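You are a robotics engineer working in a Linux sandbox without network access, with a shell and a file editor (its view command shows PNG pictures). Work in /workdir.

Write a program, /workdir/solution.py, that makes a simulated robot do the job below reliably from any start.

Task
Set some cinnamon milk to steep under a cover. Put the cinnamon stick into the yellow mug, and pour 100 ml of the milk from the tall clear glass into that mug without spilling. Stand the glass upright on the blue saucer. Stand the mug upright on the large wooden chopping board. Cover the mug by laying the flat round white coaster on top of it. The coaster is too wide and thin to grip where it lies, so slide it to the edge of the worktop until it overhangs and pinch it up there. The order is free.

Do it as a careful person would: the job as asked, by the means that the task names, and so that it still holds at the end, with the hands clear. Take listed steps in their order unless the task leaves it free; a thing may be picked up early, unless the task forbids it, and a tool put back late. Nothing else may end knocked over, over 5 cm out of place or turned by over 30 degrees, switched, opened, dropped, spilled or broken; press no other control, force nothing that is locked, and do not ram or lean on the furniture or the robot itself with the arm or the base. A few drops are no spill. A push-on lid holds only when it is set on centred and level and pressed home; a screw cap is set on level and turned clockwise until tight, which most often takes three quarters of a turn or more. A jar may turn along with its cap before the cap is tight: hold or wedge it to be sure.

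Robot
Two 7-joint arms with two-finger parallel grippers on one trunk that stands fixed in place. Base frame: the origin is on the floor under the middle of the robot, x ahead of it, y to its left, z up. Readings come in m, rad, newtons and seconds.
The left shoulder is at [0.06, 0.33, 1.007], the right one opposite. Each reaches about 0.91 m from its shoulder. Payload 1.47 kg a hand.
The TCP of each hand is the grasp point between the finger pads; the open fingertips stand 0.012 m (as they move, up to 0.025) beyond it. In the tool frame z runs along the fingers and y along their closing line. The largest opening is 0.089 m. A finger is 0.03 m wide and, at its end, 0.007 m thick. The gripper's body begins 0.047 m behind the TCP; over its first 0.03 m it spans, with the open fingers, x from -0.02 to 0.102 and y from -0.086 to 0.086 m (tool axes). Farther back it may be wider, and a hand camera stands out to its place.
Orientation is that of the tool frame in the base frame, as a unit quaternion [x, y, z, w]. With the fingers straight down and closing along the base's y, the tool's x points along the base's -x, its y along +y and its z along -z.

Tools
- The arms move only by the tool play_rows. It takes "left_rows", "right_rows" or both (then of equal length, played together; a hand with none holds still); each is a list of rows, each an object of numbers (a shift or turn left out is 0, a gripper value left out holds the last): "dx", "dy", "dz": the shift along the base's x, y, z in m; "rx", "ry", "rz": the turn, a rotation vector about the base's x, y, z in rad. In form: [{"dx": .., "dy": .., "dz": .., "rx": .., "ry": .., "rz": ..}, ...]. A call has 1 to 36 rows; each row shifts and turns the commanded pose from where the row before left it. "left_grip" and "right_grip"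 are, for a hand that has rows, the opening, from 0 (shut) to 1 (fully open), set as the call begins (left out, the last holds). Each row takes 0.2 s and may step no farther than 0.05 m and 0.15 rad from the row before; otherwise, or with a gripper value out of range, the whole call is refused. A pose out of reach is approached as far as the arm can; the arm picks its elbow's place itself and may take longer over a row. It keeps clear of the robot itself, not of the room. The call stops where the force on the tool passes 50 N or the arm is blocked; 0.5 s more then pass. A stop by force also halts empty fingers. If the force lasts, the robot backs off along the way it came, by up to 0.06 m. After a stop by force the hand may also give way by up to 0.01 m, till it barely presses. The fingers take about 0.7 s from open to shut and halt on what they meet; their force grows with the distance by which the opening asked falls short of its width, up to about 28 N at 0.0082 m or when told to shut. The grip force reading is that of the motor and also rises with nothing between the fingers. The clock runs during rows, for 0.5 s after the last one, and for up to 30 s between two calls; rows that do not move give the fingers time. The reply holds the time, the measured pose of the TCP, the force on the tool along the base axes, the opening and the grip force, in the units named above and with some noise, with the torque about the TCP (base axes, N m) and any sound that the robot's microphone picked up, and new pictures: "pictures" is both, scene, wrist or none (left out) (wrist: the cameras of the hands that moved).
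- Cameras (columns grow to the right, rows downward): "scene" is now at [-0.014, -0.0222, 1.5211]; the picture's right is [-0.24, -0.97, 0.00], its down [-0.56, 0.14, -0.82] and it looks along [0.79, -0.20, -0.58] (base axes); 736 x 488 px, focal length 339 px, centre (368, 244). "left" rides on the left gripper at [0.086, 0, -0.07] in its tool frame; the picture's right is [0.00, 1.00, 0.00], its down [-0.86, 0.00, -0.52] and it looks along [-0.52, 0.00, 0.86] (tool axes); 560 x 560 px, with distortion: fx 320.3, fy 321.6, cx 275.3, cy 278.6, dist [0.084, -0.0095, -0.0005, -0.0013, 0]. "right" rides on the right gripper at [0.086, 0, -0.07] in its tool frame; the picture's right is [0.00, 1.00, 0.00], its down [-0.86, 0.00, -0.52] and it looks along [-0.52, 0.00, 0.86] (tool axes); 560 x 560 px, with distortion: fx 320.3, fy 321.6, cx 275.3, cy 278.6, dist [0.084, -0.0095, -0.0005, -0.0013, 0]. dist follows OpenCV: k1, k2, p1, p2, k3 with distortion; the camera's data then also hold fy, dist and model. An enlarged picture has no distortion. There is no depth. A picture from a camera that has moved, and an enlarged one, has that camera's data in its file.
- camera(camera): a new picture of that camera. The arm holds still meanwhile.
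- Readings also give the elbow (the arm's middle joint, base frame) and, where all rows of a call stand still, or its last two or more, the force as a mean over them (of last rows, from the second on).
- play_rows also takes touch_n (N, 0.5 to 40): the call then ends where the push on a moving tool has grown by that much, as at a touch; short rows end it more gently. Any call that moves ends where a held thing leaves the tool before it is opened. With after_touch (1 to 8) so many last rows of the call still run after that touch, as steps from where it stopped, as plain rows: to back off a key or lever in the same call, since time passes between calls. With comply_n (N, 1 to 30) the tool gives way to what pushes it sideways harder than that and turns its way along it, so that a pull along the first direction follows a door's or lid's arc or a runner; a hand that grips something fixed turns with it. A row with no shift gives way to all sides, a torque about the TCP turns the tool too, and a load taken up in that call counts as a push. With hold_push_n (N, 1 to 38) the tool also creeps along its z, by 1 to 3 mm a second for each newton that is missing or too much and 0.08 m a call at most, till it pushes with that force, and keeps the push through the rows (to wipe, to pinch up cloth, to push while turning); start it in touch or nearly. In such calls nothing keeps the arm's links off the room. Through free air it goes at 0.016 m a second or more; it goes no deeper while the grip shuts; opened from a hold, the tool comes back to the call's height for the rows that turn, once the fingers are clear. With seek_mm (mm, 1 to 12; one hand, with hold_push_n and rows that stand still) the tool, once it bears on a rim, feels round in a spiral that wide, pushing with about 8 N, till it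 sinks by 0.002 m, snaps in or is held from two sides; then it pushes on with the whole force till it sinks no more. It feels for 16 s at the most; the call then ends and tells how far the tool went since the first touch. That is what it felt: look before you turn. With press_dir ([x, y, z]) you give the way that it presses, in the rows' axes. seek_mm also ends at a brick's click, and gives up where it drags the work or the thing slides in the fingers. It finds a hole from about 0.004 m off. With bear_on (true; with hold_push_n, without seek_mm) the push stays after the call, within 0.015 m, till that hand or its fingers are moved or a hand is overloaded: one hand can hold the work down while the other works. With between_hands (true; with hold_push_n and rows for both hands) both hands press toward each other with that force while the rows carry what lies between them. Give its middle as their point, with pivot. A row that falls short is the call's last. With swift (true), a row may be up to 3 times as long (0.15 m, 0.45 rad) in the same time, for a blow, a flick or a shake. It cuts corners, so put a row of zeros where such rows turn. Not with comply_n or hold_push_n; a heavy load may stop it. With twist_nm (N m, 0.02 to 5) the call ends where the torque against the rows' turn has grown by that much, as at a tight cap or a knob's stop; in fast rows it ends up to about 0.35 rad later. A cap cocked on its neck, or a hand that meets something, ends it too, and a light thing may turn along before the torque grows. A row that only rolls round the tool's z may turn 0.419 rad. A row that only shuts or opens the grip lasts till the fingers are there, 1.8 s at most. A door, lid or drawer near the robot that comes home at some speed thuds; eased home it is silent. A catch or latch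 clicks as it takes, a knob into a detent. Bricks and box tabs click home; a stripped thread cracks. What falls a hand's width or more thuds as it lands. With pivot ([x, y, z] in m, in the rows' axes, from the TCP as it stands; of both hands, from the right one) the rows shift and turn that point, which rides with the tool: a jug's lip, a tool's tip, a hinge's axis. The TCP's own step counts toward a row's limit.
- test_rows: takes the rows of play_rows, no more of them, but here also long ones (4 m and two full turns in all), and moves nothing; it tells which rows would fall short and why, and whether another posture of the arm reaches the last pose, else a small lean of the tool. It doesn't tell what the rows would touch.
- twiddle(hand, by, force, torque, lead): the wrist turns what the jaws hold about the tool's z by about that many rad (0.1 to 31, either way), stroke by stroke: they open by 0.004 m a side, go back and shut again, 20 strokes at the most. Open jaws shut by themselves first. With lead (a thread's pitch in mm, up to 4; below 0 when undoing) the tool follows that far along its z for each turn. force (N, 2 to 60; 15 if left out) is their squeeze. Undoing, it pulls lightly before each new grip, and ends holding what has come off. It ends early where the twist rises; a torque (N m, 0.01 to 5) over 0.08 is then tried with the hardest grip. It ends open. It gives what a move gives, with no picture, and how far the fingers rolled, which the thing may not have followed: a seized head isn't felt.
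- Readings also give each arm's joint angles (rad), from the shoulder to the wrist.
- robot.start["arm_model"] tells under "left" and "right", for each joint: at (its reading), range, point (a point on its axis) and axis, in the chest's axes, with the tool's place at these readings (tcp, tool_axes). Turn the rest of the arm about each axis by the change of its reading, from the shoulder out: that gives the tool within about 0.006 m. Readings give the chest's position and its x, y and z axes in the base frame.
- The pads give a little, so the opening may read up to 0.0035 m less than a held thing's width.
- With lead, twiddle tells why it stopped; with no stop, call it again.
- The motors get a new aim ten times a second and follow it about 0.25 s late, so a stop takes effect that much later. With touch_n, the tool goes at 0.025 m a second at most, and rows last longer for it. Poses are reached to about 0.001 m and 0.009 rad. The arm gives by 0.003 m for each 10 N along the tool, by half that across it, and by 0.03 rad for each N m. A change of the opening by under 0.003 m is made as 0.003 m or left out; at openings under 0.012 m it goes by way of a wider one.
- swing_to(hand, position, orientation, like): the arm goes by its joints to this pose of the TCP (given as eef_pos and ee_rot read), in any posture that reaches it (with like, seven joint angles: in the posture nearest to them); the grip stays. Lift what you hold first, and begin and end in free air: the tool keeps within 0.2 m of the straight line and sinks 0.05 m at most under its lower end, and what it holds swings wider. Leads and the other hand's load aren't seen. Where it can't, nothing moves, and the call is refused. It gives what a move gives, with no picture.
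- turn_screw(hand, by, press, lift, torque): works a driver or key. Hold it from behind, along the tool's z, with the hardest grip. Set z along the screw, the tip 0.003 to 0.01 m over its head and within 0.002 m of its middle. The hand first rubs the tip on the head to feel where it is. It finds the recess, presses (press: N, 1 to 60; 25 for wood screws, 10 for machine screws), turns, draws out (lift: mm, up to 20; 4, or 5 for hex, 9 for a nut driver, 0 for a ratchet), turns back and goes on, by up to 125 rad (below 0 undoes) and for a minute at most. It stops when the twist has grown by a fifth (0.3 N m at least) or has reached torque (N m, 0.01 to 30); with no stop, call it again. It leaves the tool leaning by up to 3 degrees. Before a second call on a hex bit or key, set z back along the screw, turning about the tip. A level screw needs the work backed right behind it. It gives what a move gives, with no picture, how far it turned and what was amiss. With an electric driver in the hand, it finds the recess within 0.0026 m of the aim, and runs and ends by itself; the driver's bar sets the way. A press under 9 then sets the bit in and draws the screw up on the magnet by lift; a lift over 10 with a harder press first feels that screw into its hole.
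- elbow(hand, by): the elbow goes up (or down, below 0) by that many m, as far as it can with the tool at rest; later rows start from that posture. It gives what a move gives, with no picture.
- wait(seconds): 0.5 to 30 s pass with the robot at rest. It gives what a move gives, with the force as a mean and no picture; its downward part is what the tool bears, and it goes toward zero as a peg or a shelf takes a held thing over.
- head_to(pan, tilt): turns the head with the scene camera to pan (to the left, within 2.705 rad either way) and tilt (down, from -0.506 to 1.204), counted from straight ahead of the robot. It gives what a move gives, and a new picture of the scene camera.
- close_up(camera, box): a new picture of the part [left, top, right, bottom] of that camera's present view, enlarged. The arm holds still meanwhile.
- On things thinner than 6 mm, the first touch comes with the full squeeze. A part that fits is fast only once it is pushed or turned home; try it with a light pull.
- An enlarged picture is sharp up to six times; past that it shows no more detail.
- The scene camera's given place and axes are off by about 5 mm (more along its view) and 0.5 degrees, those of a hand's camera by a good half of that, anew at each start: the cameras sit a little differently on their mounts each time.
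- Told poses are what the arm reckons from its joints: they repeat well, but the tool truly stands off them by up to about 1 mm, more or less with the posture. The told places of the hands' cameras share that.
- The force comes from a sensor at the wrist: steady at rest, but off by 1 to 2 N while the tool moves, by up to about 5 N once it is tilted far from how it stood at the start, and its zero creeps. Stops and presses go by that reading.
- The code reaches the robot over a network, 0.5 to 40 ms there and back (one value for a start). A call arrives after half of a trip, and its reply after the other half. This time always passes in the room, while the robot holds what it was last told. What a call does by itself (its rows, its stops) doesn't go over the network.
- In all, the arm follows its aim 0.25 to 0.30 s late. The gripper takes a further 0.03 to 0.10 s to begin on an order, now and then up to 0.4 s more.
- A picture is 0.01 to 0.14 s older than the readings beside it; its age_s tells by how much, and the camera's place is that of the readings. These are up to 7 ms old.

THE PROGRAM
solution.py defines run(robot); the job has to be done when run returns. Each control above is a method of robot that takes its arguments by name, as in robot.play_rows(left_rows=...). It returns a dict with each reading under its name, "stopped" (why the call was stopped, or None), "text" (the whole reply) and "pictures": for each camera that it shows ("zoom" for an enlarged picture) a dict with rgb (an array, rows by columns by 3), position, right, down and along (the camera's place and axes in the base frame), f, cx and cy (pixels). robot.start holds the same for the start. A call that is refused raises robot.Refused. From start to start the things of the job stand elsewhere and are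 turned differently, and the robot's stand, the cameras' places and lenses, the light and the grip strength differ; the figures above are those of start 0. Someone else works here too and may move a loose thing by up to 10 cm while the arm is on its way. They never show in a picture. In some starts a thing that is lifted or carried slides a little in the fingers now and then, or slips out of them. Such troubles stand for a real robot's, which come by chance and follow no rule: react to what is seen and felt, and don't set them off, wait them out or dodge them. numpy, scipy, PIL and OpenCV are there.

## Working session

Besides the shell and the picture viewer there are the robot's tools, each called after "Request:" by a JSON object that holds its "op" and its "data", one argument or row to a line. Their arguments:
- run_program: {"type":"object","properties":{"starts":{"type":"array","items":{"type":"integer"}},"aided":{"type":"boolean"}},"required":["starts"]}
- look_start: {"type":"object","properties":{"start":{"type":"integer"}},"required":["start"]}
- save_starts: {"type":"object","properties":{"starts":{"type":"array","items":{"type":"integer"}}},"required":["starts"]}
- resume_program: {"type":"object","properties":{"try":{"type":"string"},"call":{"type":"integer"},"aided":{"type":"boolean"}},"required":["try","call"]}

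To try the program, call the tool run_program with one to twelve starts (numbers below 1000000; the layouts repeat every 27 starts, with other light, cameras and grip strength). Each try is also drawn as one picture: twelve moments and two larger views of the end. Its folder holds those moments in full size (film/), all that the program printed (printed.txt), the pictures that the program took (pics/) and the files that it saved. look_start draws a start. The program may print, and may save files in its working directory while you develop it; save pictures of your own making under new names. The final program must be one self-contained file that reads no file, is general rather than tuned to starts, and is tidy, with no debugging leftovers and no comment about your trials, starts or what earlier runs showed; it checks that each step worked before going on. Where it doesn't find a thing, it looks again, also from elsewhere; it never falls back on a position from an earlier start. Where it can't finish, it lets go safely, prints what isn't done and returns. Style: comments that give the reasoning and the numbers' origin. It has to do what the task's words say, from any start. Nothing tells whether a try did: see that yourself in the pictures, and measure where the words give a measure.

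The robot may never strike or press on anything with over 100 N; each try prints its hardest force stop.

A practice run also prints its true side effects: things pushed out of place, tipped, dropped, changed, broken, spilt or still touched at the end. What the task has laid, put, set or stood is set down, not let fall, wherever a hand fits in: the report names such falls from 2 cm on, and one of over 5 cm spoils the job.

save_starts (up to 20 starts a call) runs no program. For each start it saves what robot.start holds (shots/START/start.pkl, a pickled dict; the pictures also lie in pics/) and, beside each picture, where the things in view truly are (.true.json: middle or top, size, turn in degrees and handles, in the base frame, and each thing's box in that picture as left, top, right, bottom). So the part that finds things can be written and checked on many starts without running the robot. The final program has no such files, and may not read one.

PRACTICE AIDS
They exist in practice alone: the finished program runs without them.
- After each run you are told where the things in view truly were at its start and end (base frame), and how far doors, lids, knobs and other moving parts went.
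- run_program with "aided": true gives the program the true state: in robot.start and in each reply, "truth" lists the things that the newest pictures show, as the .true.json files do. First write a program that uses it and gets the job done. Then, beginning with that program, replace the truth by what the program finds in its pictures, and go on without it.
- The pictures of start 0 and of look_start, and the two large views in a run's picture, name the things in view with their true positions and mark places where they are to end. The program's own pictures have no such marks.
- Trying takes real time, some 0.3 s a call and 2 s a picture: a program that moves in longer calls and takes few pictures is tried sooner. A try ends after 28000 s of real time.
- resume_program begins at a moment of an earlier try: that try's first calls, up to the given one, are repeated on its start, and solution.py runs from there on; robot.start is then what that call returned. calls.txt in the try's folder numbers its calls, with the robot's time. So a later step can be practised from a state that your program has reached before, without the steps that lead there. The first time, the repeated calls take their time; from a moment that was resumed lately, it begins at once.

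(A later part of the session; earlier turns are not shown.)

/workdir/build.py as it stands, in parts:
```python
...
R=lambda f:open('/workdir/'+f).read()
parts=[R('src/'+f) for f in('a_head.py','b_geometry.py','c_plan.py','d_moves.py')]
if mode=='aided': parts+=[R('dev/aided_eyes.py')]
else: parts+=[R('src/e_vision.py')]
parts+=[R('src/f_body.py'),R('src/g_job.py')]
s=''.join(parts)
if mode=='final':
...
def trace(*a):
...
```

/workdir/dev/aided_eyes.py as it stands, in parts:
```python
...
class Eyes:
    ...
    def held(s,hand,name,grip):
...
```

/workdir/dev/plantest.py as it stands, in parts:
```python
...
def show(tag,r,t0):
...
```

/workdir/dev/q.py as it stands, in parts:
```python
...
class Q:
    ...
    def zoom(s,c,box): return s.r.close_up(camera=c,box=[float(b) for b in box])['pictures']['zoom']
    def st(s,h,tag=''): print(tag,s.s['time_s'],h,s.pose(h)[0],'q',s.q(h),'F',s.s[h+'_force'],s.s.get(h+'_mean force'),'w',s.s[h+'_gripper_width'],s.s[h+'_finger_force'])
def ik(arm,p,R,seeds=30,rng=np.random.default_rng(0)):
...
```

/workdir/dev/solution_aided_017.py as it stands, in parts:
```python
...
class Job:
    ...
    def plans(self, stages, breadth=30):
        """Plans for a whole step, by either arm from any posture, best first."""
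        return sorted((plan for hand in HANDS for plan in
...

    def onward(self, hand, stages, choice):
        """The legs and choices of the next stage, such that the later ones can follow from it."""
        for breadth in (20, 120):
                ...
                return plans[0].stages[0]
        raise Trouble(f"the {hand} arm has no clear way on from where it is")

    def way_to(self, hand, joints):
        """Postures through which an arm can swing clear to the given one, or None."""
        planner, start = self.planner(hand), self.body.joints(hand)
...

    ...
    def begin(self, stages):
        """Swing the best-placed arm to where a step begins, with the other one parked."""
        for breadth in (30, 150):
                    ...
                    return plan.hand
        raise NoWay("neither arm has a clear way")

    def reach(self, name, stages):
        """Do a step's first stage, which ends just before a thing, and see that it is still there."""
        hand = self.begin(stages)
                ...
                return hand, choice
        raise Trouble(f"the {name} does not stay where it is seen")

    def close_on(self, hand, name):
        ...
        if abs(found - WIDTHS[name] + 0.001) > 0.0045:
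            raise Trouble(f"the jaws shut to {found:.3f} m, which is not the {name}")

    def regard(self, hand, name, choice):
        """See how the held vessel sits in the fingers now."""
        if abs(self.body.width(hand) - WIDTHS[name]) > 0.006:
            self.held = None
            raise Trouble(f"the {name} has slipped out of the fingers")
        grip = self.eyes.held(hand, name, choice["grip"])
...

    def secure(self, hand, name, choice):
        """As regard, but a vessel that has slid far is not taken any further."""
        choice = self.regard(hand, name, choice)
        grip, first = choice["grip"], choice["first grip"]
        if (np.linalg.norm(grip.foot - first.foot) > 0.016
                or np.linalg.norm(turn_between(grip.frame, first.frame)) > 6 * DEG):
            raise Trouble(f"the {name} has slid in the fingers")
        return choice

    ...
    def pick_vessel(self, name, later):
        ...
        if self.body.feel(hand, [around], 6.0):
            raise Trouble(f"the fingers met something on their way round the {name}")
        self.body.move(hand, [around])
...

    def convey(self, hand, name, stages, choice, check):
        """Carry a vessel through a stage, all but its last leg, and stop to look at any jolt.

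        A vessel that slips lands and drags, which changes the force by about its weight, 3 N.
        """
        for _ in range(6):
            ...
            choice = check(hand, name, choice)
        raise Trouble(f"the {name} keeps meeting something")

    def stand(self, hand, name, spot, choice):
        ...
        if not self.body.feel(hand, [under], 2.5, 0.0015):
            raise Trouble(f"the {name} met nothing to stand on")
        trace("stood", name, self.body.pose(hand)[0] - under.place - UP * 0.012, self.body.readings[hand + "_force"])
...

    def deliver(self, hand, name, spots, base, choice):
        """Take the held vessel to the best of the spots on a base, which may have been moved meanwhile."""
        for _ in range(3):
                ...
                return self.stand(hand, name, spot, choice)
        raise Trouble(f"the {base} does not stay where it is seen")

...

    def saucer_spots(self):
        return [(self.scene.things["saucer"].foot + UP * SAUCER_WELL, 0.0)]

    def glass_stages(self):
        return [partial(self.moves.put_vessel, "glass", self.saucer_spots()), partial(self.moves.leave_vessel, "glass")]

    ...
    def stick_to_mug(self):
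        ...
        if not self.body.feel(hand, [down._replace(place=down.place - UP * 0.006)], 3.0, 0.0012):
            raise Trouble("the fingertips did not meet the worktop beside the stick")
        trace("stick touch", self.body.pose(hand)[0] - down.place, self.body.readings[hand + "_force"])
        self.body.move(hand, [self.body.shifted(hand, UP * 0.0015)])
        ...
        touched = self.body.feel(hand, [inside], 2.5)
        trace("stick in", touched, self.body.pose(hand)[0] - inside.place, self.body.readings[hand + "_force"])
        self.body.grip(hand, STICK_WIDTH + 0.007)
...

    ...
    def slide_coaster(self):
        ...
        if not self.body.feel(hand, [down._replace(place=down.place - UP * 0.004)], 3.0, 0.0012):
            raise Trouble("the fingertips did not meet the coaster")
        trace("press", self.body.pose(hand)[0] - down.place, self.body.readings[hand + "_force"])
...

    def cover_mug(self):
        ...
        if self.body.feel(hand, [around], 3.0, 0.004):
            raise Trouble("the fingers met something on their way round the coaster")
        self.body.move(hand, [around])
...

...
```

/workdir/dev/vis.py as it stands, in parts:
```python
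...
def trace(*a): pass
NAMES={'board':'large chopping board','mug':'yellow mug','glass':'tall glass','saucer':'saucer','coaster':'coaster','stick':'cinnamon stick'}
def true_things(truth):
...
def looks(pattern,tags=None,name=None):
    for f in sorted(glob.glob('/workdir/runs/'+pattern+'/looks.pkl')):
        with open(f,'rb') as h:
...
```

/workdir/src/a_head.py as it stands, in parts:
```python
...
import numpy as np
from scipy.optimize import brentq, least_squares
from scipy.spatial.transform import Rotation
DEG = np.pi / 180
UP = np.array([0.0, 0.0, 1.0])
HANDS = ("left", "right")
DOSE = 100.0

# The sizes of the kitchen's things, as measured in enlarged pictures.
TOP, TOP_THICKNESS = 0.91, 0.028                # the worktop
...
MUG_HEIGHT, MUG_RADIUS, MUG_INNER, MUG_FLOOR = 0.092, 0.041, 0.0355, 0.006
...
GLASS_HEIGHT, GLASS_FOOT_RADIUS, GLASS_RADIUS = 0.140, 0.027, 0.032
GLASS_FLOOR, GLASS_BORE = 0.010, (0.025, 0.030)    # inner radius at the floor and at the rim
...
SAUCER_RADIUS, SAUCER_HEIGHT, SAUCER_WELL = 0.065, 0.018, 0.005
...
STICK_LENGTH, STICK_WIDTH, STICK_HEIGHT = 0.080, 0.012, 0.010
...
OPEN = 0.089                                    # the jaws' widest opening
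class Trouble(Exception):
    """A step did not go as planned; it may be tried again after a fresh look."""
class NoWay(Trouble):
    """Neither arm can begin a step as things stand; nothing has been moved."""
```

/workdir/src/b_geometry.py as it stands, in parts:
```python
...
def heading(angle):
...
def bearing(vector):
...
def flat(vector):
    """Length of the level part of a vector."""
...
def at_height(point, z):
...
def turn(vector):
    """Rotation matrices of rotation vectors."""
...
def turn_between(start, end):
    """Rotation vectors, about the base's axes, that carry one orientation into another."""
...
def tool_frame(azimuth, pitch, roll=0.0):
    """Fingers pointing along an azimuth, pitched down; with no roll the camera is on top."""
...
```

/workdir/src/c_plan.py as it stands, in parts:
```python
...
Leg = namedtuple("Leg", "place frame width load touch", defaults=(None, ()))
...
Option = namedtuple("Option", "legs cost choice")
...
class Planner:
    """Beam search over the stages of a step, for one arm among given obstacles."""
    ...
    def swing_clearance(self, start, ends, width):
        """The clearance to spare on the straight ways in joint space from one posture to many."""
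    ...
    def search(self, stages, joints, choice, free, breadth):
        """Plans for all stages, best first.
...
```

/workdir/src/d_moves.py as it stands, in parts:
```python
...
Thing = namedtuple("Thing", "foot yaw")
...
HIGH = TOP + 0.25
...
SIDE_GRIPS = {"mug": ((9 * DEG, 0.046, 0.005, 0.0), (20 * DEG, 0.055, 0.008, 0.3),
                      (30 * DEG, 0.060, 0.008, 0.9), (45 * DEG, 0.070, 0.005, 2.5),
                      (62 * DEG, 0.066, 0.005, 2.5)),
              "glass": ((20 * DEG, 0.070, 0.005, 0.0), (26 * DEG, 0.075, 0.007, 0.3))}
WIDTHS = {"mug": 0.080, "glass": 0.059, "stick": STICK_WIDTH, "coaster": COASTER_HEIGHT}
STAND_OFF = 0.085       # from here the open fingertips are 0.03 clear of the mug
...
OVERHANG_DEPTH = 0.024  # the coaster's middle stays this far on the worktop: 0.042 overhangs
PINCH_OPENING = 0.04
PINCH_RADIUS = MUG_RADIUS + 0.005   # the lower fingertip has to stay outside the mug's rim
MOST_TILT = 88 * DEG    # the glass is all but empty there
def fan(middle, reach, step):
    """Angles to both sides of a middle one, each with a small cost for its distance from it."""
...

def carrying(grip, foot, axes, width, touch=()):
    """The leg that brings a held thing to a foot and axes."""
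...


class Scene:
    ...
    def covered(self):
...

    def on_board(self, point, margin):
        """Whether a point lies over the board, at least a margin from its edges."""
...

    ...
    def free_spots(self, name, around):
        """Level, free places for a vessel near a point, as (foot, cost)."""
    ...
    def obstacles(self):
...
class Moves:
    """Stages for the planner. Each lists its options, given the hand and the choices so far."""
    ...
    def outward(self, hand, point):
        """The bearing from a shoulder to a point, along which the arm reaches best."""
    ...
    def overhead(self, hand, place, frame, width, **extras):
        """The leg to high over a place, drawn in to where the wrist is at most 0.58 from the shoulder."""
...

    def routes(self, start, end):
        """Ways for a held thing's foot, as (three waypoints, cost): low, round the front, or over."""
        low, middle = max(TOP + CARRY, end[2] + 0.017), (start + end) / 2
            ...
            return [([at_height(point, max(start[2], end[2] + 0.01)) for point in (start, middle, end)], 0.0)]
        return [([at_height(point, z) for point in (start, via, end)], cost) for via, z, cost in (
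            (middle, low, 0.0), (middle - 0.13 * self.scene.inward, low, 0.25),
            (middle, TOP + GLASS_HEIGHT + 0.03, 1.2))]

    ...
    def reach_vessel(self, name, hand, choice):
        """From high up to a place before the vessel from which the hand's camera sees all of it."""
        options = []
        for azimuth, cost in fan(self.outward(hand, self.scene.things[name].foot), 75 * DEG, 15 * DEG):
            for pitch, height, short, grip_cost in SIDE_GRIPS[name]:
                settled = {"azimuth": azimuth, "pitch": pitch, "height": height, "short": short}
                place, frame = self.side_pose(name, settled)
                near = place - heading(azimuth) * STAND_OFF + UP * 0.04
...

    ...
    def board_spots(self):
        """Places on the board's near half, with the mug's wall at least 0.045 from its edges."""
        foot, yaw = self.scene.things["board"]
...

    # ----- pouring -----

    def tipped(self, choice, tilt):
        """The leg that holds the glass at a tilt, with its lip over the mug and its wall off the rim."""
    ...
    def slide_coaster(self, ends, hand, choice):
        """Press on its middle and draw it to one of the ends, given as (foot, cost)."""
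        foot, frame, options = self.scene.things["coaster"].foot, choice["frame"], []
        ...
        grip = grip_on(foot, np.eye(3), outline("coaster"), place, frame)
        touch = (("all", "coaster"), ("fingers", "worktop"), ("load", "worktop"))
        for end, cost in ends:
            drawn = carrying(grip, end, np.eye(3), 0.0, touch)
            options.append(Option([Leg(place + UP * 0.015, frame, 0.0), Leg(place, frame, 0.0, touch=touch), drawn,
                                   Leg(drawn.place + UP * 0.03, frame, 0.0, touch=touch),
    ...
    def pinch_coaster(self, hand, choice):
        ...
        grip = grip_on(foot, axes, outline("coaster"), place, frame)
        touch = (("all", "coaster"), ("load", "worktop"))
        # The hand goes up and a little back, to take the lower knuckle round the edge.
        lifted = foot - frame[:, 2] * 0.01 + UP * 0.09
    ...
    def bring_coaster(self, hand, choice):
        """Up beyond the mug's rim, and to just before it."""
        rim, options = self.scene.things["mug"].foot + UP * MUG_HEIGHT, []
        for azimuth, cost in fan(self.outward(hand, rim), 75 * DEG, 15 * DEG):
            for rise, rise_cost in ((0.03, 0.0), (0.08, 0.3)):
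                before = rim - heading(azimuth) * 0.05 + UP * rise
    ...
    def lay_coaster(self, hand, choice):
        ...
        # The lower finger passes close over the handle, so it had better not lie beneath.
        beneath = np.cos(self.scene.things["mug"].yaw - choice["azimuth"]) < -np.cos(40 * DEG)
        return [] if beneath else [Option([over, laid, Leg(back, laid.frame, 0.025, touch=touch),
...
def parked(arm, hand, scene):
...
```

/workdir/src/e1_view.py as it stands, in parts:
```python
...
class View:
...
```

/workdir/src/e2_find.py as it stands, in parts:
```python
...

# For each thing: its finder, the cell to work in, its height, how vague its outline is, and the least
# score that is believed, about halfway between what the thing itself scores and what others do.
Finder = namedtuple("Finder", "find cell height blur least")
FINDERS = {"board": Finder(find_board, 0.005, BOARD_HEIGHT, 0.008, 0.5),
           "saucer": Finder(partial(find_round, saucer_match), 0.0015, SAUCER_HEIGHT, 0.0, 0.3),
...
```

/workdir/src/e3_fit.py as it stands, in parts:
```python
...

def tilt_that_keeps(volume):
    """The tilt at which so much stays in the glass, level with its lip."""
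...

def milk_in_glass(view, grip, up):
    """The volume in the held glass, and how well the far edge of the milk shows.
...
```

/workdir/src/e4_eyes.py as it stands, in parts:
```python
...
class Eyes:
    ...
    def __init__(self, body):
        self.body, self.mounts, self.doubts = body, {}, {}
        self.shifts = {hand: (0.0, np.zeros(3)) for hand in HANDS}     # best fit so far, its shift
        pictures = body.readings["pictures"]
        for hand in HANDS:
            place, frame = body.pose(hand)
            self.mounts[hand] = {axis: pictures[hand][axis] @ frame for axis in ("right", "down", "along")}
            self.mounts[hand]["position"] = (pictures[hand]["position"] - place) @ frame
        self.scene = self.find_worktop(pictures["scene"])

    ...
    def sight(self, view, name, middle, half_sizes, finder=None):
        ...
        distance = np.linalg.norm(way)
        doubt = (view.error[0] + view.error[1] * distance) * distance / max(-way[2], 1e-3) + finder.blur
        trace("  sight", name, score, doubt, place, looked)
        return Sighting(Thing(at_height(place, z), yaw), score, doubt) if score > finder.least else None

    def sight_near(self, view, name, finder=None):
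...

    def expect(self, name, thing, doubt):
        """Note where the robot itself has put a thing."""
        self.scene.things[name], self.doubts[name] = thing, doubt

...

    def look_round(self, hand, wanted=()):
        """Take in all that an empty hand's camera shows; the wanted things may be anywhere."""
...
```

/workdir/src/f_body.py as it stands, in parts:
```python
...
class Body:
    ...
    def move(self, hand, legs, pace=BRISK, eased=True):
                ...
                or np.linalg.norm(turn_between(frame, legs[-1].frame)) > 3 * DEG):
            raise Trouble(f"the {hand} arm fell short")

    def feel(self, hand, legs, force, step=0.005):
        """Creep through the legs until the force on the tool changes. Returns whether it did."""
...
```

```bash
cd /workdir; python - <<'E'
p='/workdir/src/e2_find.py'; s=open(p).read()
s=s.replace('''# For each thing: its finder, the cell to work in, its height, how vague its outline is, and the least
# score that is believed, about halfway between what the thing itself scores and what others do.''','''# For each thing: its finder, the cell to work in, its height, the least move that a part of it can
# tell, and the least score that is believed, halfway between its own and that of other things.''')
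s=s.replace('BOARD_HEIGHT, 0.008, 0.5)','BOARD_HEIGHT, 0.04, 0.5)').replace("find cell height blur least","find cell height slack least")
open(p,'w').write(s)
p='/workdir/src/e4_eyes.py'; s=open(p).read()
s=s.replace(" / max(-way[2], 1e-3) + finder.blur\n"," / max(-way[2], 1e-3)\n")
s=s.replace('''        return Sighting(Thing(at_height(place, z), yaw), score, doubt) if score > finder.least else None
''','''        if score < finder.least:
            return None
        unmoved = known and flat(place - known.foot) < finder.slack
        return Sighting(known if unmoved else Thing(at_height(place, z), yaw), score, doubt)
''')
open(p,'w').write(s)

p='/workdir/src/d_moves.py'; s=open(p).read()
# lookout stage
s=s.replace('''    def routes(self, start, end):''','''    def look_out(self, point, hand, choice):
        """High over the worktop, where the camera looks steeply at a point or as near to it as can be."""
        options = []
        for aside in (0.0, 0.12, -0.12, 0.3, -0.3, 0.5, -0.5):
            aim = at_height(point, HIGH + 0.02) + self.scene.leftward * aside
            for azimuth, cost in fan(self.outward(hand, aim), 30 * DEG, 30 * DEG):
                leg = Leg(aim - heading(azimuth) * 0.17, tool_frame(azimuth, 35 * DEG), OPEN)
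                options.append(Option([leg], cost + 10 * abs(aside), {}))
        return options

    def routes(self, start, end):''')
s=s.replace('''        return [([at_height(point, z) for point in (start, via, end)], cost) for via, z, cost in (
            (middle, low, 0.0), (middle - 0.13 * self.scene.inward, low, 0.25),
            (middle, TOP + GLASS_HEIGHT + 0.03, 1.2))]''','''        # The way round the front stays over the worktop, so that what slips does not go to the floor.
        front = middle - self.scene.inward * np.clip(self.scene.depth(middle) - 0.05, 0.0, 0.13)
        return [([at_height(point, z) for point in (start, via, end)], cost) for via, z, cost in (
            (middle, low, 0.0), (front, low, 0.25), (middle + 0.09 * self.scene.inward, low, 0.3),
            (middle, TOP + GLASS_HEIGHT + 0.03, 1.2))]''')
s=s.replace("low, round the front, or over.","low, round either side, or over.")
s=s.replace('''        """Press on its middle and draw it to one of the ends, given as (foot, cost)."""''','''        """Press on its middle and draw it to one of the ends, given as (place along the edge, cost)."""''')
s=s.replace('''        for end, cost in ends:
            drawn =''','''        for along, cost in ends:
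            end = self.scene.overhang(along)
            drawn =''')
s=s.replace('''        touch = (("all", "coaster"), ("fingers", "worktop"), ("load", "worktop"))
''','''        touch = (("all", "coaster"), ("fingers", "worktop"), ("load", "worktop"))
        if foot[2] > TOP:
            touch += (("fingers", "board"), ("load", "board"))
''')
s=s.replace('''    def on_board(self, point, margin):''','''    def overhang(self, along):
        """The coaster's foot when it overhangs, at a place along the edge."""
        return self.inward * (self.edge + OVERHANG_DEPTH) + self.leftward * along + UP * TOP

    def on_board(self, point, margin):''')
s=s.replace('''        options = []
        for azimuth, cost in fan(self.scene.facing, 30 * DEG, 10 * DEG):
''','''        options = []
        # A coaster that lies askew on the mug is pinched again, from wherever it stands out.
        for azimuth, cost in (fan(self.outward(hand, self.scene.things["mug"].foot), 90 * DEG, 15 * DEG)
                              if self.scene.covered() else fan(self.scene.facing, 30 * DEG, 10 * DEG)):
''')
s=s.replace('''        touch = (("all", "coaster"), ("load", "worktop"))
        # The hand goes''','''        touch = (("all", "coaster"), ("load", "worktop"), ("load", "mug"))
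        # The hand goes''')
s=s.replace('''        """Up beyond the mug's rim, and to just before it."""''','''        """To just before the mug, and high enough for the camera to see its rim."""''')
s=s.replace("for rise, rise_cost in ((0.03, 0.0), (0.08, 0.3)):","for rise, rise_cost in ((0.075, 0.0), (0.04, 0.3), (0.11, 0.3)):")
s=s.replace("< -np.cos(40 * DEG)","< -np.cos(30 * DEG)")
s=s.replace('''        """Places on the board's near half, with the mug's wall at least 0.045 from its edges."""''','''        """Places on the board, with the mug's wall at least 0.065 from its edges."""''')
open(p,'w').write(s)

p='/workdir/build.py'; s=open(p).read()
s=s.replace("else: parts+=[R('src/e_vision.py')]","else: parts+=[R('src/'+f) for f in('e1_view.py','e2_find.py','e3_fit.py','e4_eyes.py')]")
s=s.replace("s=''.join(parts)","s=parts[0]+'\\n\\n\\n'.join(p.strip('\\n') for p in parts[1:])+'\\n'")
open(p,'w').write(s)
E
cat > src/g_job.py <<'E'
# ---------------------------------------------------------------------------------------------
# The job
# ---------------------------------------------------------------------------------------------

# What a hand holds, with the choices that have been made for it.
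Held = namedtuple("Held", "name hand choice")


class Job:
    def __init__(self, robot):
        self.body = Body(robot)
        self.eyes = Eyes(self.body)
        self.scene = self.eyes.scene
        self.moves = Moves(self.scene, self.body.arms)
        self.busy = set(HANDS)      # the arms that are not parked
        self.held = None
        self.filled = None          # the milk that the glass held at first
        self.dosed = 0.0            # how much of it is in the mug
        self.lead = -0.5 * DEG      # how much further than to the level of its lip the glass is tipped

    # ----- getting about -----

    def planner(self, hand):
        arms, other = self.body.arms, HANDS[1 - HANDS.index(hand)]
        resting = robot_obstacles(arms, hand, parked(arms[other], other, self.scene))
        return Planner(hand, arms[hand], {**self.scene.obstacles(), **resting})

    def plans(self, stages, breadth, hands=HANDS):
        """Plans for a whole step, by either arm from any posture, best first."""
        return sorted((plan for hand in hands for plan in
                       self.planner(hand).search(stages, self.body.joints(hand), {}, True, breadth)),
                      key=lambda plan: plan.cost)

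    def onward(self, hand, stages, choice):
        """The legs and choices of the next stage, such that the later ones can follow from it."""
        for breadth in (20, 120):
            plans = self.planner(hand).search(stages, self.body.joints(hand), choice, False, breadth)
            if plans:
                return plans[0].stages[0]
        raise Trouble(f"the {hand} arm has no clear way on from where it is")

    def way_to(self, hand, joints):
        """Postures through which an arm can swing clear to the given one, or None."""
        planner, start = self.planner(hand), self.body.joints(hand)
        rest = parked(self.body.arms[hand], hand, self.scene)
        # Besides the straight way: with the shoulder raised halfway, and by the parked posture.
        raised = (start + joints) / 2 - (0, 0.5, 0, 0, 0, 0, 0)
        folded = np.r_[(start[0] + joints[0]) / 2, rest[1:]]
        for way in ([joints], [raised, joints], [folded, joints], [rest, joints]):
            if all(planner.swing_clearance(a, b[None], OPEN)[0] > 0.015 for a, b in zip([start] + way, way)):
                return way
        return None

    def park(self, hands=HANDS):
        for hand in hands:
            if hand in self.busy:
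                rest = parked(self.body.arms[hand], hand, self.scene)
                for posture in self.way_to(hand, rest) or [rest]:
                    self.body.swing(hand, posture)
                self.busy.discard(hand)

    def begin(self, stages, hands=HANDS):
        """Swing the best-placed arm to where a step begins, with the other one parked."""
        for breadth in (30, 150):
            for plan in self.plans(stages, breadth, hands):
                way = self.way_to(plan.hand, plan.first)
                if way:
                    self.park([hand for hand in HANDS if hand != plan.hand])
                    self.busy.add(plan.hand)
                    self.body.grip(plan.hand, plan.stages[0][0][0].width)
                    for posture in way:
                        self.body.swing(plan.hand, posture)
                    trace("begin", plan.hand, plan.cost, plan.first, len(way))
                    return plan.hand
        raise NoWay("neither arm has a clear way")

    # ----- looking about -----

    def look_out(self, point, wanted=(), hands=HANDS):
        """Look down at a point with a hand's camera. Returns the names of the things that show."""
        try:
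            return self.eyes.look_round(self.begin([partial(self.moves.look_out, point)], hands), wanted)
        except NoWay:
            return set()

    def survey(self):
        """Find everything afresh: with the head, then from close above, then along the whole worktop."""
        scene = self.scene
        self.park()
        glimpsed = self.eyes.survey()
        wanted = set(FINDERS) - (glimpsed & {"board"}) - ({"stick"} if scene.spiced else set())
        # Over the open worktop each hand's camera also gets a clear sight of its own fingers.
        middle = np.mean([scene.things[name].foot for name in glimpsed] or [UP], axis=0)
        for hand in HANDS:
            for depth in (0.28, 0.36):
                if not self.eyes.calibrated(hand):
                    wanted -= self.look_out(middle + scene.inward * (depth - scene.depth(middle)), wanted, [hand])
        for name in FINDERS:
            if name in wanted and name in scene.things:
                wanted -= self.look_out(scene.things[name].foot, wanted)
        for along in (0.15, -0.15, 0.45, -0.45, 0.7, -0.7):
            for depth in (0.12, 0.32):
                if wanted - glimpsed:
                    wanted -= self.look_out(scene.inward * (scene.edge + depth) + scene.leftward * along, wanted)
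        for name in wanted - glimpsed:
            print(f"The {name} is not to be seen.")
            scene.things.pop(name, None)

    def find(self, hand, name):
        """Look at a thing that has to be there. Returns by how much its place has changed."""
        change = self.eyes.look_at(hand, name)
        if change is None:
            raise Trouble(f"the {name} is not where it was")
        return change

    def moved(self, hand, name):
        """Whether what the held thing is brought to has moved; the hand may well hide it."""
        return (self.eyes.look_at(hand, name, (self.held.name, self.held.choice["grip"])) or 0.0) > 0.02

    # ----- taking hold -----

    def reach(self, name, stages):
        """Do a step's first stage, which ends just before a thing, and see that it is still there."""
        hand = self.begin(stages)
        self.eyes.look_round(hand)
        for _ in range(3):
            legs, choice = self.onward(hand, stages, {})
            self.body.move(hand, legs)
            if self.find(hand, name) < 0.02:
                return hand, choice
        raise Trouble(f"the {name} does not stay where it is seen")

    def close_on(self, hand, name, choice):
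        # The full squeeze comes 0.0082 under a thing's width. Asking for no less than that keeps
        # the jaws from shoving the thing about, should it slip from between them.
        found = self.body.grip(hand, WIDTHS[name] - 0.011)
        trace("grip", name, found, self.body.readings[hand + "_finger_force"])
        if abs(found - WIDTHS[name] + 0.001) > 0.0045:
            raise Trouble(f"the jaws shut to {found:.3f} m, which is not the {name}")
        self.held = Held(name, hand, choice)
        self.body.trail = [self.body.shifted(hand, 0)]

    def still_held(self):
        name, hand, _ = self.held
        if abs(self.body.width(hand) - WIDTHS[name] + 0.001) > 0.0045:
            self.held = None
            raise Trouble(f"the {name} has slipped out of the fingers")

    def let_go(self, hand, opening):
        self.body.grip(hand, opening)
        self.held = None

    # ----- the mug and the glass -----

    def regard(self, hand, name, choice):
        """See how the held vessel sits in the fingers now."""
        self.still_held()
        seen, _ = self.eyes.seat(hand, name, choice["grip"])
        grip, (place, frame) = seen or choice["grip"], self.body.pose(hand)
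        choice = {**choice, "grip": grip, "seen": bool(seen), "foot": place + frame @ grip.foot,
                  "azimuth": bearing(frame @ grip.frame[:, 0])}
        self.held = Held(name, hand, choice)
        return choice

    def secure(self, hand, name, choice):
        """As regard, but a vessel that has slid far is not taken any further."""
        choice = self.regard(hand, name, choice)
        slide, twist = slip(choice["first grip"], choice["grip"])
        if not choice["seen"] or slide > 0.016 or twist > 7 * DEG:
            raise Trouble(f"the {name} has slid in the fingers")
        return choice

    def pick_vessel(self, name, later):
        take = partial(self.moves.take_vessel, name)
        hand, choice = self.reach(name, [partial(self.moves.reach_vessel, name), take] + later)
        (before, around), choice = self.onward(hand, [take] + later, choice)
        self.body.move(hand, [before])
        if self.body.feel(hand, [around], 6.0):
            raise Trouble(f"the fingers met something on their way round the {name}")
        self.body.move(hand, [around])
        self.close_on(hand, name, choice)
        choice = self.regard(hand, name, choice)
        choice["first grip"] = choice["grip"]
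        self.body.move(hand, [self.body.shifted(hand, UP * 0.02)], CAREFUL)
        return hand, self.secure(hand, name, choice)

    def convey(self, hand, name, stages, choice, check):
        """Carry a vessel through a stage, all but its last leg, and stop to look at any jolt.

        A vessel that slips lands and drags, which changes the force by about its weight, 3 N.
        """
        for _ in range(6):
            legs, planned = self.onward(hand, stages, choice)
            jolted = self.body.feel(hand, legs[:-1], 2.8)
            trace("convey", name, jolted, self.body.readings["time_s"], self.body.readings[hand + "_force"], self.body.readings[hand + "_finger_force"])
            if not jolted:
                return check(hand, name, planned), planned["foot"]
            self.body.call("wait", seconds=1.0)
            choice = check(hand, name, choice)
        raise Trouble(f"the {name} keeps meeting something")

    def stand(self, hand, name, spot, choice):
        """Lower the held vessel onto a spot, let go, withdraw, and see that it stands there."""
        axes = turn(UP * choice["azimuth"])
        over, under = (carrying(choice["grip"], spot + UP * rise, axes, 0) for rise in (0.012, -0.012))
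        self.body.feel(hand, [over], 2.8)
        if not self.body.feel(hand, [under], 2.5, 0.0015):
            raise Trouble(f"the {name} met nothing to stand on")
        trace("stood", name, self.body.pose(hand)[0] - under.place - UP * 0.012, self.body.readings[hand + "_force"])
        self.eyes.expect(name, Thing(spot, choice["azimuth"] + choice["handle"]))
        self.let_go(hand, OPEN)
        legs, _ = self.onward(hand, [partial(self.moves.leave_vessel, name)],
                              {**choice, "leg": self.body.shifted(hand, 0)})
        self.body.move(hand, legs[:1], CAREFUL)
        self.body.move(hand, [self.body.shifted(hand, UP * 0.04)])
        self.find(hand, name)
        self.body.move(hand, legs[1:])

    def put_stages(self, name, spots):
        return [partial(self.moves.put_vessel, name, spots), partial(self.moves.leave_vessel, name)]

    def deliver(self, hand, name, spots, base, choice):
        """Take the held vessel to the best of the spots on a base, which may have been moved meanwhile."""
        for _ in range(3):
            choice, aim = self.convey(hand, name, self.put_stages(name, spots()), choice, self.secure)
            if not self.moved(hand, base):
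                spot = min((spot for spot, _ in spots()), key=lambda spot: flat(spot - aim))
                return self.stand(hand, name, spot, choice)
        raise Trouble(f"the {base} does not stay where it is seen")

    def mug_to_board(self):
        hand, choice = self.pick_vessel("mug", self.put_stages("mug", self.moves.board_spots()))
        self.deliver(hand, "mug", self.moves.board_spots, "board", choice)

    def glass_to_saucer(self):
        hand, choice = self.pick_vessel("glass", self.put_stages("glass", self.moves.saucer_spots()))
        self.deliver(hand, "glass", self.moves.saucer_spots, "saucer", choice)

    # ----- pouring -----

    def tip(self, hand, choice, end, knee=MOST_TILT):
        """Turn the glass about its lip: 12 degrees a second, but 3.5 beyond a knee, where milk runs."""
        start = np.arccos(min(1.0, (self.body.pose(hand)[1] @ choice["grip"].frame)[2, 2]))
        tilts = np.r_[np.arange(0.0, knee, 2.5 * DEG), np.arange(knee, MOST_TILT, 0.7 * DEG)]
        tilts = tilts[(tilts > min(start, end)) & (tilts < max(start, end))]
        # Going back is done twice as fast, which cuts the stream off cleanly.
        tilts = np.r_[tilts if end > start else tilts[::-2], end]
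        self.body.move(hand, [self.moves.tipped(choice, tilt) for tilt in tilts], CAREFUL, eased=False)

    def gauge(self, hand, choice, tilts, knee=MOST_TILT):
        """The milk in the glass as seen at several tilts, or None if its surface never shows."""
        volumes = []
        for tilt in tilts:
            self.tip(hand, choice, tilt, knee)
            self.body.call("wait", seconds=1.0)
            self.still_held()
            grip, view = self.eyes.seat(hand, "glass", choice["grip"])
            if not grip or np.any(slip(choice["grip"], grip) > np.array([0.008, 6 * DEG])):
                raise Trouble("the glass has slid in the fingers")
            volume, match = milk_in_glass(view, grip, self.body.pose(hand)[1][2])
            trace("gauge", tilt / DEG, volume, match)
            if match > 0.35:
                volumes.append(volume)
        return float(np.median(volumes)) if volumes else None

    def pour(self, hand, choice):
        """Tip the glass until what is to stay in it stands level with its lip, then see what did stay.

        Milk needs about a degree of head to run, so the first pour falls short and the next makes up.
        """
        tilts = np.array([0.0, 15.0, 30.0]) * DEG
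        volume = self.gauge(hand, choice, tilts)
        if volume is None:
            raise Trouble("the milk's surface does not show")
        self.filled = self.filled or volume
        self.dosed = self.filled - volume
        for _ in range(4):
            if self.poured():
                return
            tilt = min(tilt_that_keeps(max(self.filled - DOSE - 1, 5.0)) + self.lead, MOST_TILT)
            knee = tilt_that_keeps(volume) - 8 * DEG
            self.tip(hand, choice, tilt, knee)
            self.body.call("wait", seconds=4.0)
            left = self.gauge(hand, choice, tilts[::-1], knee)
            # With the surface hidden or misread, the tilt itself is the best measure there is.
            if left is None or abs(tilt - tilt_that_keeps(max(left, 5.0)) - DEG) > 5 * DEG:
                left = min(volume, volume_kept(tilt - 1.4 * DEG))
            self.lead = max(tilt - tilt_that_keeps(max(left, 5.0)), self.lead + 0.4 * DEG)
            self.dosed, volume = self.filled - left, left
            trace("poured", tilt / DEG, self.dosed, self.lead / DEG)

    def poured(self):
        return self.filled is not None and self.dosed > min(DOSE - 3, self.filled - 10)

    def pour_milk(self):
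        later = [self.moves.bring_glass, self.moves.tip_glass] + self.put_stages("glass", self.moves.saucer_spots())
        hand, choice = self.pick_vessel("glass", later)
        for _ in range(3):
            choice, _ = self.convey(hand, "glass", later, choice, self.secure)
            if not self.moved(hand, "mug"):
                break
        else:
            raise Trouble("the mug does not stay where it is seen")
        try:
            self.pour(hand, choice)
        finally:
            if self.held:
                self.tip(hand, choice, 0.0)
        self.deliver(hand, "glass", self.moves.saucer_spots, "saucer", self.secure(hand, "glass", choice))

    # ----- the stick -----

    def stick_to_mug(self):
        stages = [self.moves.reach_stick, self.moves.take_stick, self.moves.bring_stick, self.moves.put_stick]
        hand, choice = self.reach("stick", stages)
        (over, down, lifted, raised), choice = self.onward(hand, stages[1:], choice)
        self.body.move(hand, [over, down._replace(place=down.place + UP * 0.008)])
        if not self.body.feel(hand, [down._replace(place=down.place - UP * 0.006)], 3.0, 0.0012):
            raise Trouble("the fingertips did not meet the worktop beside the stick")
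        trace("stick touch", self.body.pose(hand)[0] - down.place, self.body.readings[hand + "_force"])
        self.body.move(hand, [self.body.shifted(hand, UP * 0.0015)])
        self.close_on(hand, "stick", choice)
        self.body.move(hand, [lifted, raised])
        for _ in range(3):
            self.still_held()
            legs, choice = self.onward(hand, stages[2:], choice)
            self.body.move(hand, legs)
            self.still_held()
            if not self.moved(hand, "mug"):
                break
        else:
            raise Trouble("the mug does not stay where it is seen")
        (over, inside, out, high), choice = self.onward(hand, stages[3:], choice)
        self.body.move(hand, [over])
        touched = self.body.feel(hand, [inside], 2.5)
        trace("stick in", touched, self.body.pose(hand)[0] - inside.place, self.body.readings[hand + "_force"])
        if touched and self.body.pose(hand)[0][2] > inside.place[2] + 0.025:
            raise Trouble("the stick met something on its way into the mug")
        self.let_go(hand, STICK_WIDTH + 0.007)
        del self.scene.things["stick"]
        self.body.move(hand, [out], CAREFUL)
        self.eyes.look_round(hand)
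        self.body.move(hand, [high])
        if not self.scene.spiced:
            self.look_out(self.scene.things["mug"].foot)
        if not self.scene.spiced:
            raise Trouble("the stick does not show in the mug")

    # ----- the coaster -----

    def cover_stages(self):
        return [self.moves.reach_overhang, self.moves.pinch_coaster, self.moves.bring_coaster,
                self.moves.lay_coaster]

    def overhang_places(self):
        """Places along the edge from which the coaster can be pinched and laid on, with their costs."""
        scene, coaster, places = self.scene, self.scene.things["coaster"], []
        for aside in (0.0, 0.04, -0.04, 0.09, -0.09, 0.15, -0.15):
            along = coaster.foot @ scene.leftward + aside
            scene.things["coaster"] = Thing(scene.overhang(along), 0.0)
            places += [(along, plan.cost + 4 * abs(aside)) for plan in self.plans(self.cover_stages(), 12)[:1]]
        scene.things["coaster"] = coaster
        return places

    def overhangs(self):
        """Whether the lower finger has 0.008 of room between the worktop and where it is to pinch."""
        return self.scene.covered() or self.scene.depth(self.scene.things["coaster"].foot) < PINCH_RADIUS - 0.008

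    def slide_coaster(self):
        stages = [self.moves.reach_coaster, partial(self.moves.slide_coaster, self.overhang_places())]
        hand, choice = self.reach("coaster", stages)
        (over, down, drawn, off, high), choice = self.onward(hand, stages[1:], choice)
        self.body.move(hand, [over])
        if not self.body.feel(hand, [down._replace(place=down.place - UP * 0.004)], 3.0, 0.0012):
            raise Trouble("the fingertips did not meet the coaster")
        trace("press", self.body.pose(hand)[0] - down.place, self.body.readings[hand + "_force"])
        # The rubber tips grip the coaster better than it grips the worktop, at any push.
        slide = self.body.shifted(hand, at_height(drawn.place - down.place, 0.0))
        stopped = self.body.play(hand, self.body.steps_through(hand, [slide], (0.01, 0.1), True),
                                 hold_push_n=6.0, press_dir=[0, 0, -1])
        trace("drawn", stopped, self.body.pose(hand)[0] - drawn.place, self.body.readings[hand + "_force"])
        self.eyes.expect("coaster", Thing(choice["foot"], 0.0))
        self.body.move(hand, [self.body.shifted(hand, off.place - drawn.place), high])
        self.look_out(choice["foot"] + self.scene.inward * 0.03)

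    def cover_mug(self):
        stages = self.cover_stages()
        hand, choice = self.reach("coaster", stages)
        if not self.overhangs():
            raise Trouble("the coaster no longer overhangs")
        (before, around, lifted), choice = self.onward(hand, stages[1:], choice)
        self.body.move(hand, [before])
        if self.body.feel(hand, [around], 3.0, 0.004):
            raise Trouble("the fingers met something on their way round the coaster")
        self.body.move(hand, [around])
        self.close_on(hand, "coaster", choice)
        self.body.move(hand, [lifted], CAREFUL)
        for _ in range(3):
            self.still_held()
            place, frame = self.body.pose(hand)
            legs, choice = self.onward(hand, stages[2:], {**choice, "foot": place + frame @ choice["grip"].foot})
            self.body.move(hand, legs, CAREFUL)
            self.still_held()
            if not self.moved(hand, "mug"):
                break
        else:
            raise Trouble("the mug does not stay where it is seen")
        (over, laid, back, high), choice = self.onward(hand, stages[3:], choice)
        self.body.move(hand, [over], CAREFUL)
        touched = self.body.feel(hand, [laid._replace(place=laid.place - UP * 0.004)], 2.0, 0.0012)
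        trace("laid", touched, self.body.pose(hand)[0] - laid.place, self.body.readings[hand + "_force"])
        if not touched:
            raise Trouble("the coaster did not meet the mug's rim")
        self.let_go(hand, 0.025)
        self.eyes.expect("coaster", Thing(self.scene.things["mug"].foot + UP * MUG_HEIGHT, 0.0))
        self.body.move(hand, [back], CAREFUL)
        self.body.move(hand, [high])

    # ----- the whole -----

    def put_down(self):
        """Stand a held vessel on the nearest free spot; take the stick or the coaster back."""
        self.still_held()
        name, hand, choice = self.held
        if name in SIDE_GRIPS:
            choice = self.regard(hand, name, choice)
            stages = self.put_stages(name, self.scene.free_spots(name, choice["foot"]))
            choice, spot = self.convey(hand, name, stages, choice, self.regard)
            self.stand(hand, name, spot, choice)
        else:
            origin, *trail = self.body.trail
            self.body.move(hand, trail[::-1] + [origin._replace(place=origin.place + UP * 0.015)], CAREFUL)
            self.body.feel(hand, [origin], 2.5, 0.0015)
            self.let_go(hand, PINCH_OPENING)

    def clear_hands(self):
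        """Put down what is held, then take the hands back and up, out of whatever they may be round."""
        for _ in range(3):
            try:
                if self.held:
                    self.put_down()
            except Trouble as trouble:
                print(f"Trouble: {trouble}.")
        if self.held:
            self.body.feel(self.held.hand, [self.body.shifted(self.held.hand, -UP * 0.25)], 3.0, 0.003)
            self.let_go(self.held.hand, OPEN)
        for hand in self.busy:
            place, frame = self.body.pose(hand)
            if place[2] < HIGH - 0.02:
                wide = self.body.width(hand) > 0.05
                self.body.grip(hand, OPEN if wide else max(self.body.width(hand), 0.025))
                # Level fingers may lie under something; steep ones have nothing over them.
                back = place + (UP * 0.01 - at_height(frame[:, 2], 0) * STAND_OFF if wide or frame[2, 2] > -0.2
                                else UP * 0.05)
                self.body.move(hand, [Leg(back, frame, OPEN), self.moves.overhead(hand, back, frame, OPEN)], CAREFUL)

    def undone(self):
        """What the job still lacks, in words, by the step that would mend it."""
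        scene, things = self.scene, self.scene.things

        def on(upper, lower, reach):
            return upper in things and lower in things and flat(things[upper].foot - things[lower].foot) < reach

        done = {"the mug is not on the board": "mug" in things and scene.on_board(things["mug"].foot, MUG_RADIUS + 0.03),
                "the milk is not poured": self.poured(),
                "the glass is not on the saucer": on("glass", "saucer", 0.014),
                "the stick is not in the mug": scene.spiced,
                "the mug is not covered": on("coaster", "mug", 0.015)}
        return [words for words, holds in done.items() if not holds]

    def next_steps(self):
        """The steps that may come next and whose things are there, best first."""
        undone, steps = " ".join(self.undone()), []
        if not self.scene.covered():
            steps += [(self.mug_to_board, {"mug", "board", "glass"})] * ("board" in undone)
            steps += [(self.pour_milk, {"glass", "mug", "saucer"})] * ("milk" in undone)
            steps += [(self.stick_to_mug, {"stick", "mug"})] * ("stick" in undone)
        steps.insert(len(steps) if "milk" in undone else 0, (self.glass_to_saucer, {"glass", "saucer"})) if "glass" in undone else None
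        if undone == "the mug is not covered" and "coaster" in self.scene.things:
            steps += [(self.cover_mug, {"mug"})] * self.overhangs()
            steps += [(self.slide_coaster, {"mug"})] * (not self.scene.covered())
        return [step for step, needs in steps if needs <= set(self.scene.things)]

    def advance(self):
        """Do the first step for which there is a way. Returns whether there was one."""
        for step in self.next_steps():
            try:
                trace("STEP", step.__name__, self.body.readings["time_s"])
                step()
                return True
            except NoWay as trouble:
                print(f"Trouble: {trouble}.")
        return False

    def do(self):
        surveyed = False
        for _ in range(24):
            try:
                if surveyed and self.advance():
                    surveyed = "stale"
                elif surveyed is True:
                    break
                else:
                    self.clear_hands()
                    self.survey()
                    surveyed = True
            except Trouble as trouble:
                print(f"Trouble: {trouble}.")
                trace("TROUBLE", trouble, self.body.readings["time_s"])
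                surveyed = False
        self.clear_hands()
        self.park()
        print("Not done: " + "; ".join(self.undone()) + "." if self.undone() else
              f"Done: about {self.dosed:.0f} ml of milk steep with the stick under the coaster.")


def run(robot):
    Job(robot).do()
E
python - <<'E'
p='/workdir/src/d_moves.py'; s=open(p).read()
s=s.replace('''def carrying(grip''','''def slip(before, after):
    """How far a held thing has slid and turned between two grips."""
    return np.linalg.norm([after.foot - before.foot, turn_between(before.frame, after.frame)], axis=1)


def carrying(grip''')
s=s.replace('''    # ----- pouring -----
''','''    def saucer_spots(self):
        return [(self.scene.things["saucer"].foot + UP * SAUCER_WELL, 0.0)]

    # ----- pouring -----
''')
open(p,'w').write(s)
p='/workdir/src/e3_fit.py'; s=open(p).read()
i=s.index('def tilt_that_keeps'); j=s.index('def milk_in_glass')
s=s[:i]+'''def volume_kept(tilt):
    """What stays in the tipped glass, level with its lip."""
    return volume_under(GLASS_HEIGHT - GLASS_BORE[1] * np.tan(tilt), tilt)


def tilt_that_keeps(volume):
    tilts = np.linspace(MOST_TILT, 0.0, 177)
    return float(np.interp(volume, [volume_kept(tilt) for tilt in tilts], tilts))


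'''+s[j:]
open(p,'w').write(s)
p='/workdir/src/a_head.py'; s=open(p).read()
s=s.replace("import brentq, least","import least"); open(p,'w').write(s)
p='/workdir/src/g_job.py'; s=open(p).read()
s=s.replace("max(self.filled - DOSE - 1, 5.0)","self.filled - DOSE - 1").replace("max(left, 5.0)","left"); open(p,'w').write(s)
p='/workdir/src/e4_eyes.py'; s=open(p).read()
s=s.replace('''    def expect(self, name, thing, doubt):
        """Note where the robot itself has put a thing."""
        self.scene.things[name], self.doubts[name] = thing, doubt''','''    def expect(self, name, thing):
        """Note where the robot itself has put a thing, until a look tells better."""
        self.scene.things[name], self.doubts[name] = thing, 0.01''')
open(p,'w').write(s)
p='/workdir/src/f_body.py'; s=open(p).read()
s=s.replace('''for hand in HANDS}

''','''for hand in HANDS}
        self.trail = []             # the legs gone through since a thing was last gripped

''',1)
s=s.replace('''            raise Trouble(f"the {hand} arm fell short")
''','''            raise Trouble(f"the {hand} arm fell short")
        self.trail += legs
''')
open(p,'w').write(s)
E
cat > dev/logger.py <<'E'


# ---- development only: log every picture with the program's state, and the truth if aided
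import pickle, traceback, time as _time
NAMES={'board':'large chopping board','mug':'yellow mug','glass':'tall glass','saucer':'saucer','coaster':'coaster','stick':'cinnamon stick'}
_call=Body.call; _job=[]
def _logged(s,control,**kw):
    r=_call(s,control,**kw)
    for cam,p in (r.get('pictures') or {}).items():
        pic=dict(p); pic['rgb']=cv2.imencode('.png',p['rgb'])[1]; j=_job[0] if _job else None
        st=[f.name for f in traceback.extract_stack()]
        rec=dict(tag=[n for n in st if n in('look_round','look_at','seat','survey','find_worktop')][-1],stack=st[st.index('run')+1:-2],cam=cam,pic=pic,truth=r.get('truth'),time=s.readings['time_s'],
                 poses={h:s.pose(h) for h in HANDS},widths={h:s.width(h) for h in HANDS},joints={h:s.joints(h) for h in HANDS})
        if j: rec.update(prior={n:tuple(t) for n,t in j.scene.things.items()},edge=(j.scene.facing,j.scene.edge),shifts=dict(j.eyes.shifts),doubts=dict(j.eyes.doubts),
                         name=j.held and j.held.name,grip=j.held and tuple(j.held.choice['grip']))
        with open('looks.pkl','ab') as f: pickle.dump(rec,f)
        _logged.n+=1; trace('PIC',_logged.n,cam,'/'.join(rec['stack'][2:]),'t=%.1f'%rec['time'])
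    return r
_logged.n=0; Body.call=_logged
def run(robot):
    j=Job(robot); _job.append(j); j.do()
    trace('END',j.body.readings['time_s'],'cpu',_time.process_time(),{n:np.round(t.foot,4).tolist() for n,t in j.scene.things.items()})
E
python build.py dev
```

```text
2176 lines
```

Request:
{"op": "run_program", "data": {
  "starts": [0,4],
  "aided": true
}}

```text
start 0: the program ran to its end; ended at 881 s after 520 calls; force stops 1, the hardest at 50 N; side effects: none; picture: runs/021_start0/film.png
truly, at the start (base frame, m): cinnamon stick middle [0.726, -0.132, 0.915], turned 39.0 degrees; yellow mug middle [0.73, -0.339, 0.956], turned 99.0 degrees; tall glass middle [0.78, 0.113, 0.98], turned 17.0 degrees; saucer middle [0.555, 0.144, 0.919], turned -108.0 degrees; large chopping board top [0.715, -0.585, 0.928], turned 0.0 degrees; coaster middle [0.536, -0.153, 0.913], turned 73.0 degrees
truly, at the end (base frame, m): tall glass middle [0.556, 0.144, 0.986], turned 24.0 degrees; saucer middle [0.555, 0.144, 0.919], turned -108.0 degrees
truly, parts that move: island top drawer slides from 0 (shut) to 430 (open) mm: 0 at the start, 0 to 0 on the way, 0 at the end
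Trouble: the right arm has no clear way on from where it is.
Trouble: the right arm has no clear way on from where it is.
Trouble: the right arm has no clear way on from where it is.
Trouble: the right arm has no clear way on from where it is.
The glass is not to be seen.
Trouble: the right arm was stopped: stopped (right hand): the force on the tool passed its limit at 50 N (the readings are from after the stop); the commanded pose is now the measured one.
Trouble: the right arm has no clear way on from where it is.
Trouble: the right arm has no clear way on from where it is.
Trouble: the right arm has no clear way on from where it is.
Trouble: the right arm has no clear way on from where it is.
Trouble: the glass has slid in the fingers.
Trouble: the right arm has no clear way on from where it is.
Trouble: the right arm has no clear way on from where it is.
Trouble: the right arm has no clear way on from where it is.
Trouble: the right arm has no clear way on from where it is.
Trouble: the right arm has no clear way on from where it is.
Trouble: the right arm has no clear way on from where it is.
Trouble: the right arm has no clear way on from where it is.
Trouble: the right arm has no clear way on from where it is.
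Trouble: the glass has slid in the fingers.
Done: about 99 ml of milk steep with the stick under the coaster.

start 4: the program ran to its end; ended at 375 s after 193 calls; force stops 0; side effects: none; picture: runs/021_start4/film.png
truly, at the start (base frame, m): cinnamon stick middle [0.634, 0.536, 0.915], turned -120.0 degrees; yellow mug middle [0.779, 0.2, 0.956], turned 0.0 degrees; tall glass middle [0.709, 0.318, 0.98], turned -64.0 degrees; saucer middle [0.57, 0.372, 0.919], turned 18.0 degrees; large chopping board top [0.715, -0.085, 0.928], turned 0.0 degrees; coaster middle [0.598, 0.181, 0.913], turned 14.0 degrees
truly, at the end (base frame, m): yellow mug middle [0.642, -0.034, 0.974], turned 0.0 degrees; tall glass middle [0.571, 0.37, 0.986], turned -87.0 degrees; saucer middle [0.57, 0.372, 0.919], turned 18.0 degrees; coaster middle [0.621, -0.032, 1.024], turned 2.0 degrees
truly, parts that move: island top drawer slides from 0 (shut) to 430 (open) mm: 0 at the start, 0 to 0 on the way, 0 at the end; island cupboard door turns from 0 (shut) to 105 (open) degrees: 0 at the start, 0 to 0 on the way, 0 at the end
Trouble: neither arm has a clear way.
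Done: about 99 ml of milk steep with the stick under the coaster.
```

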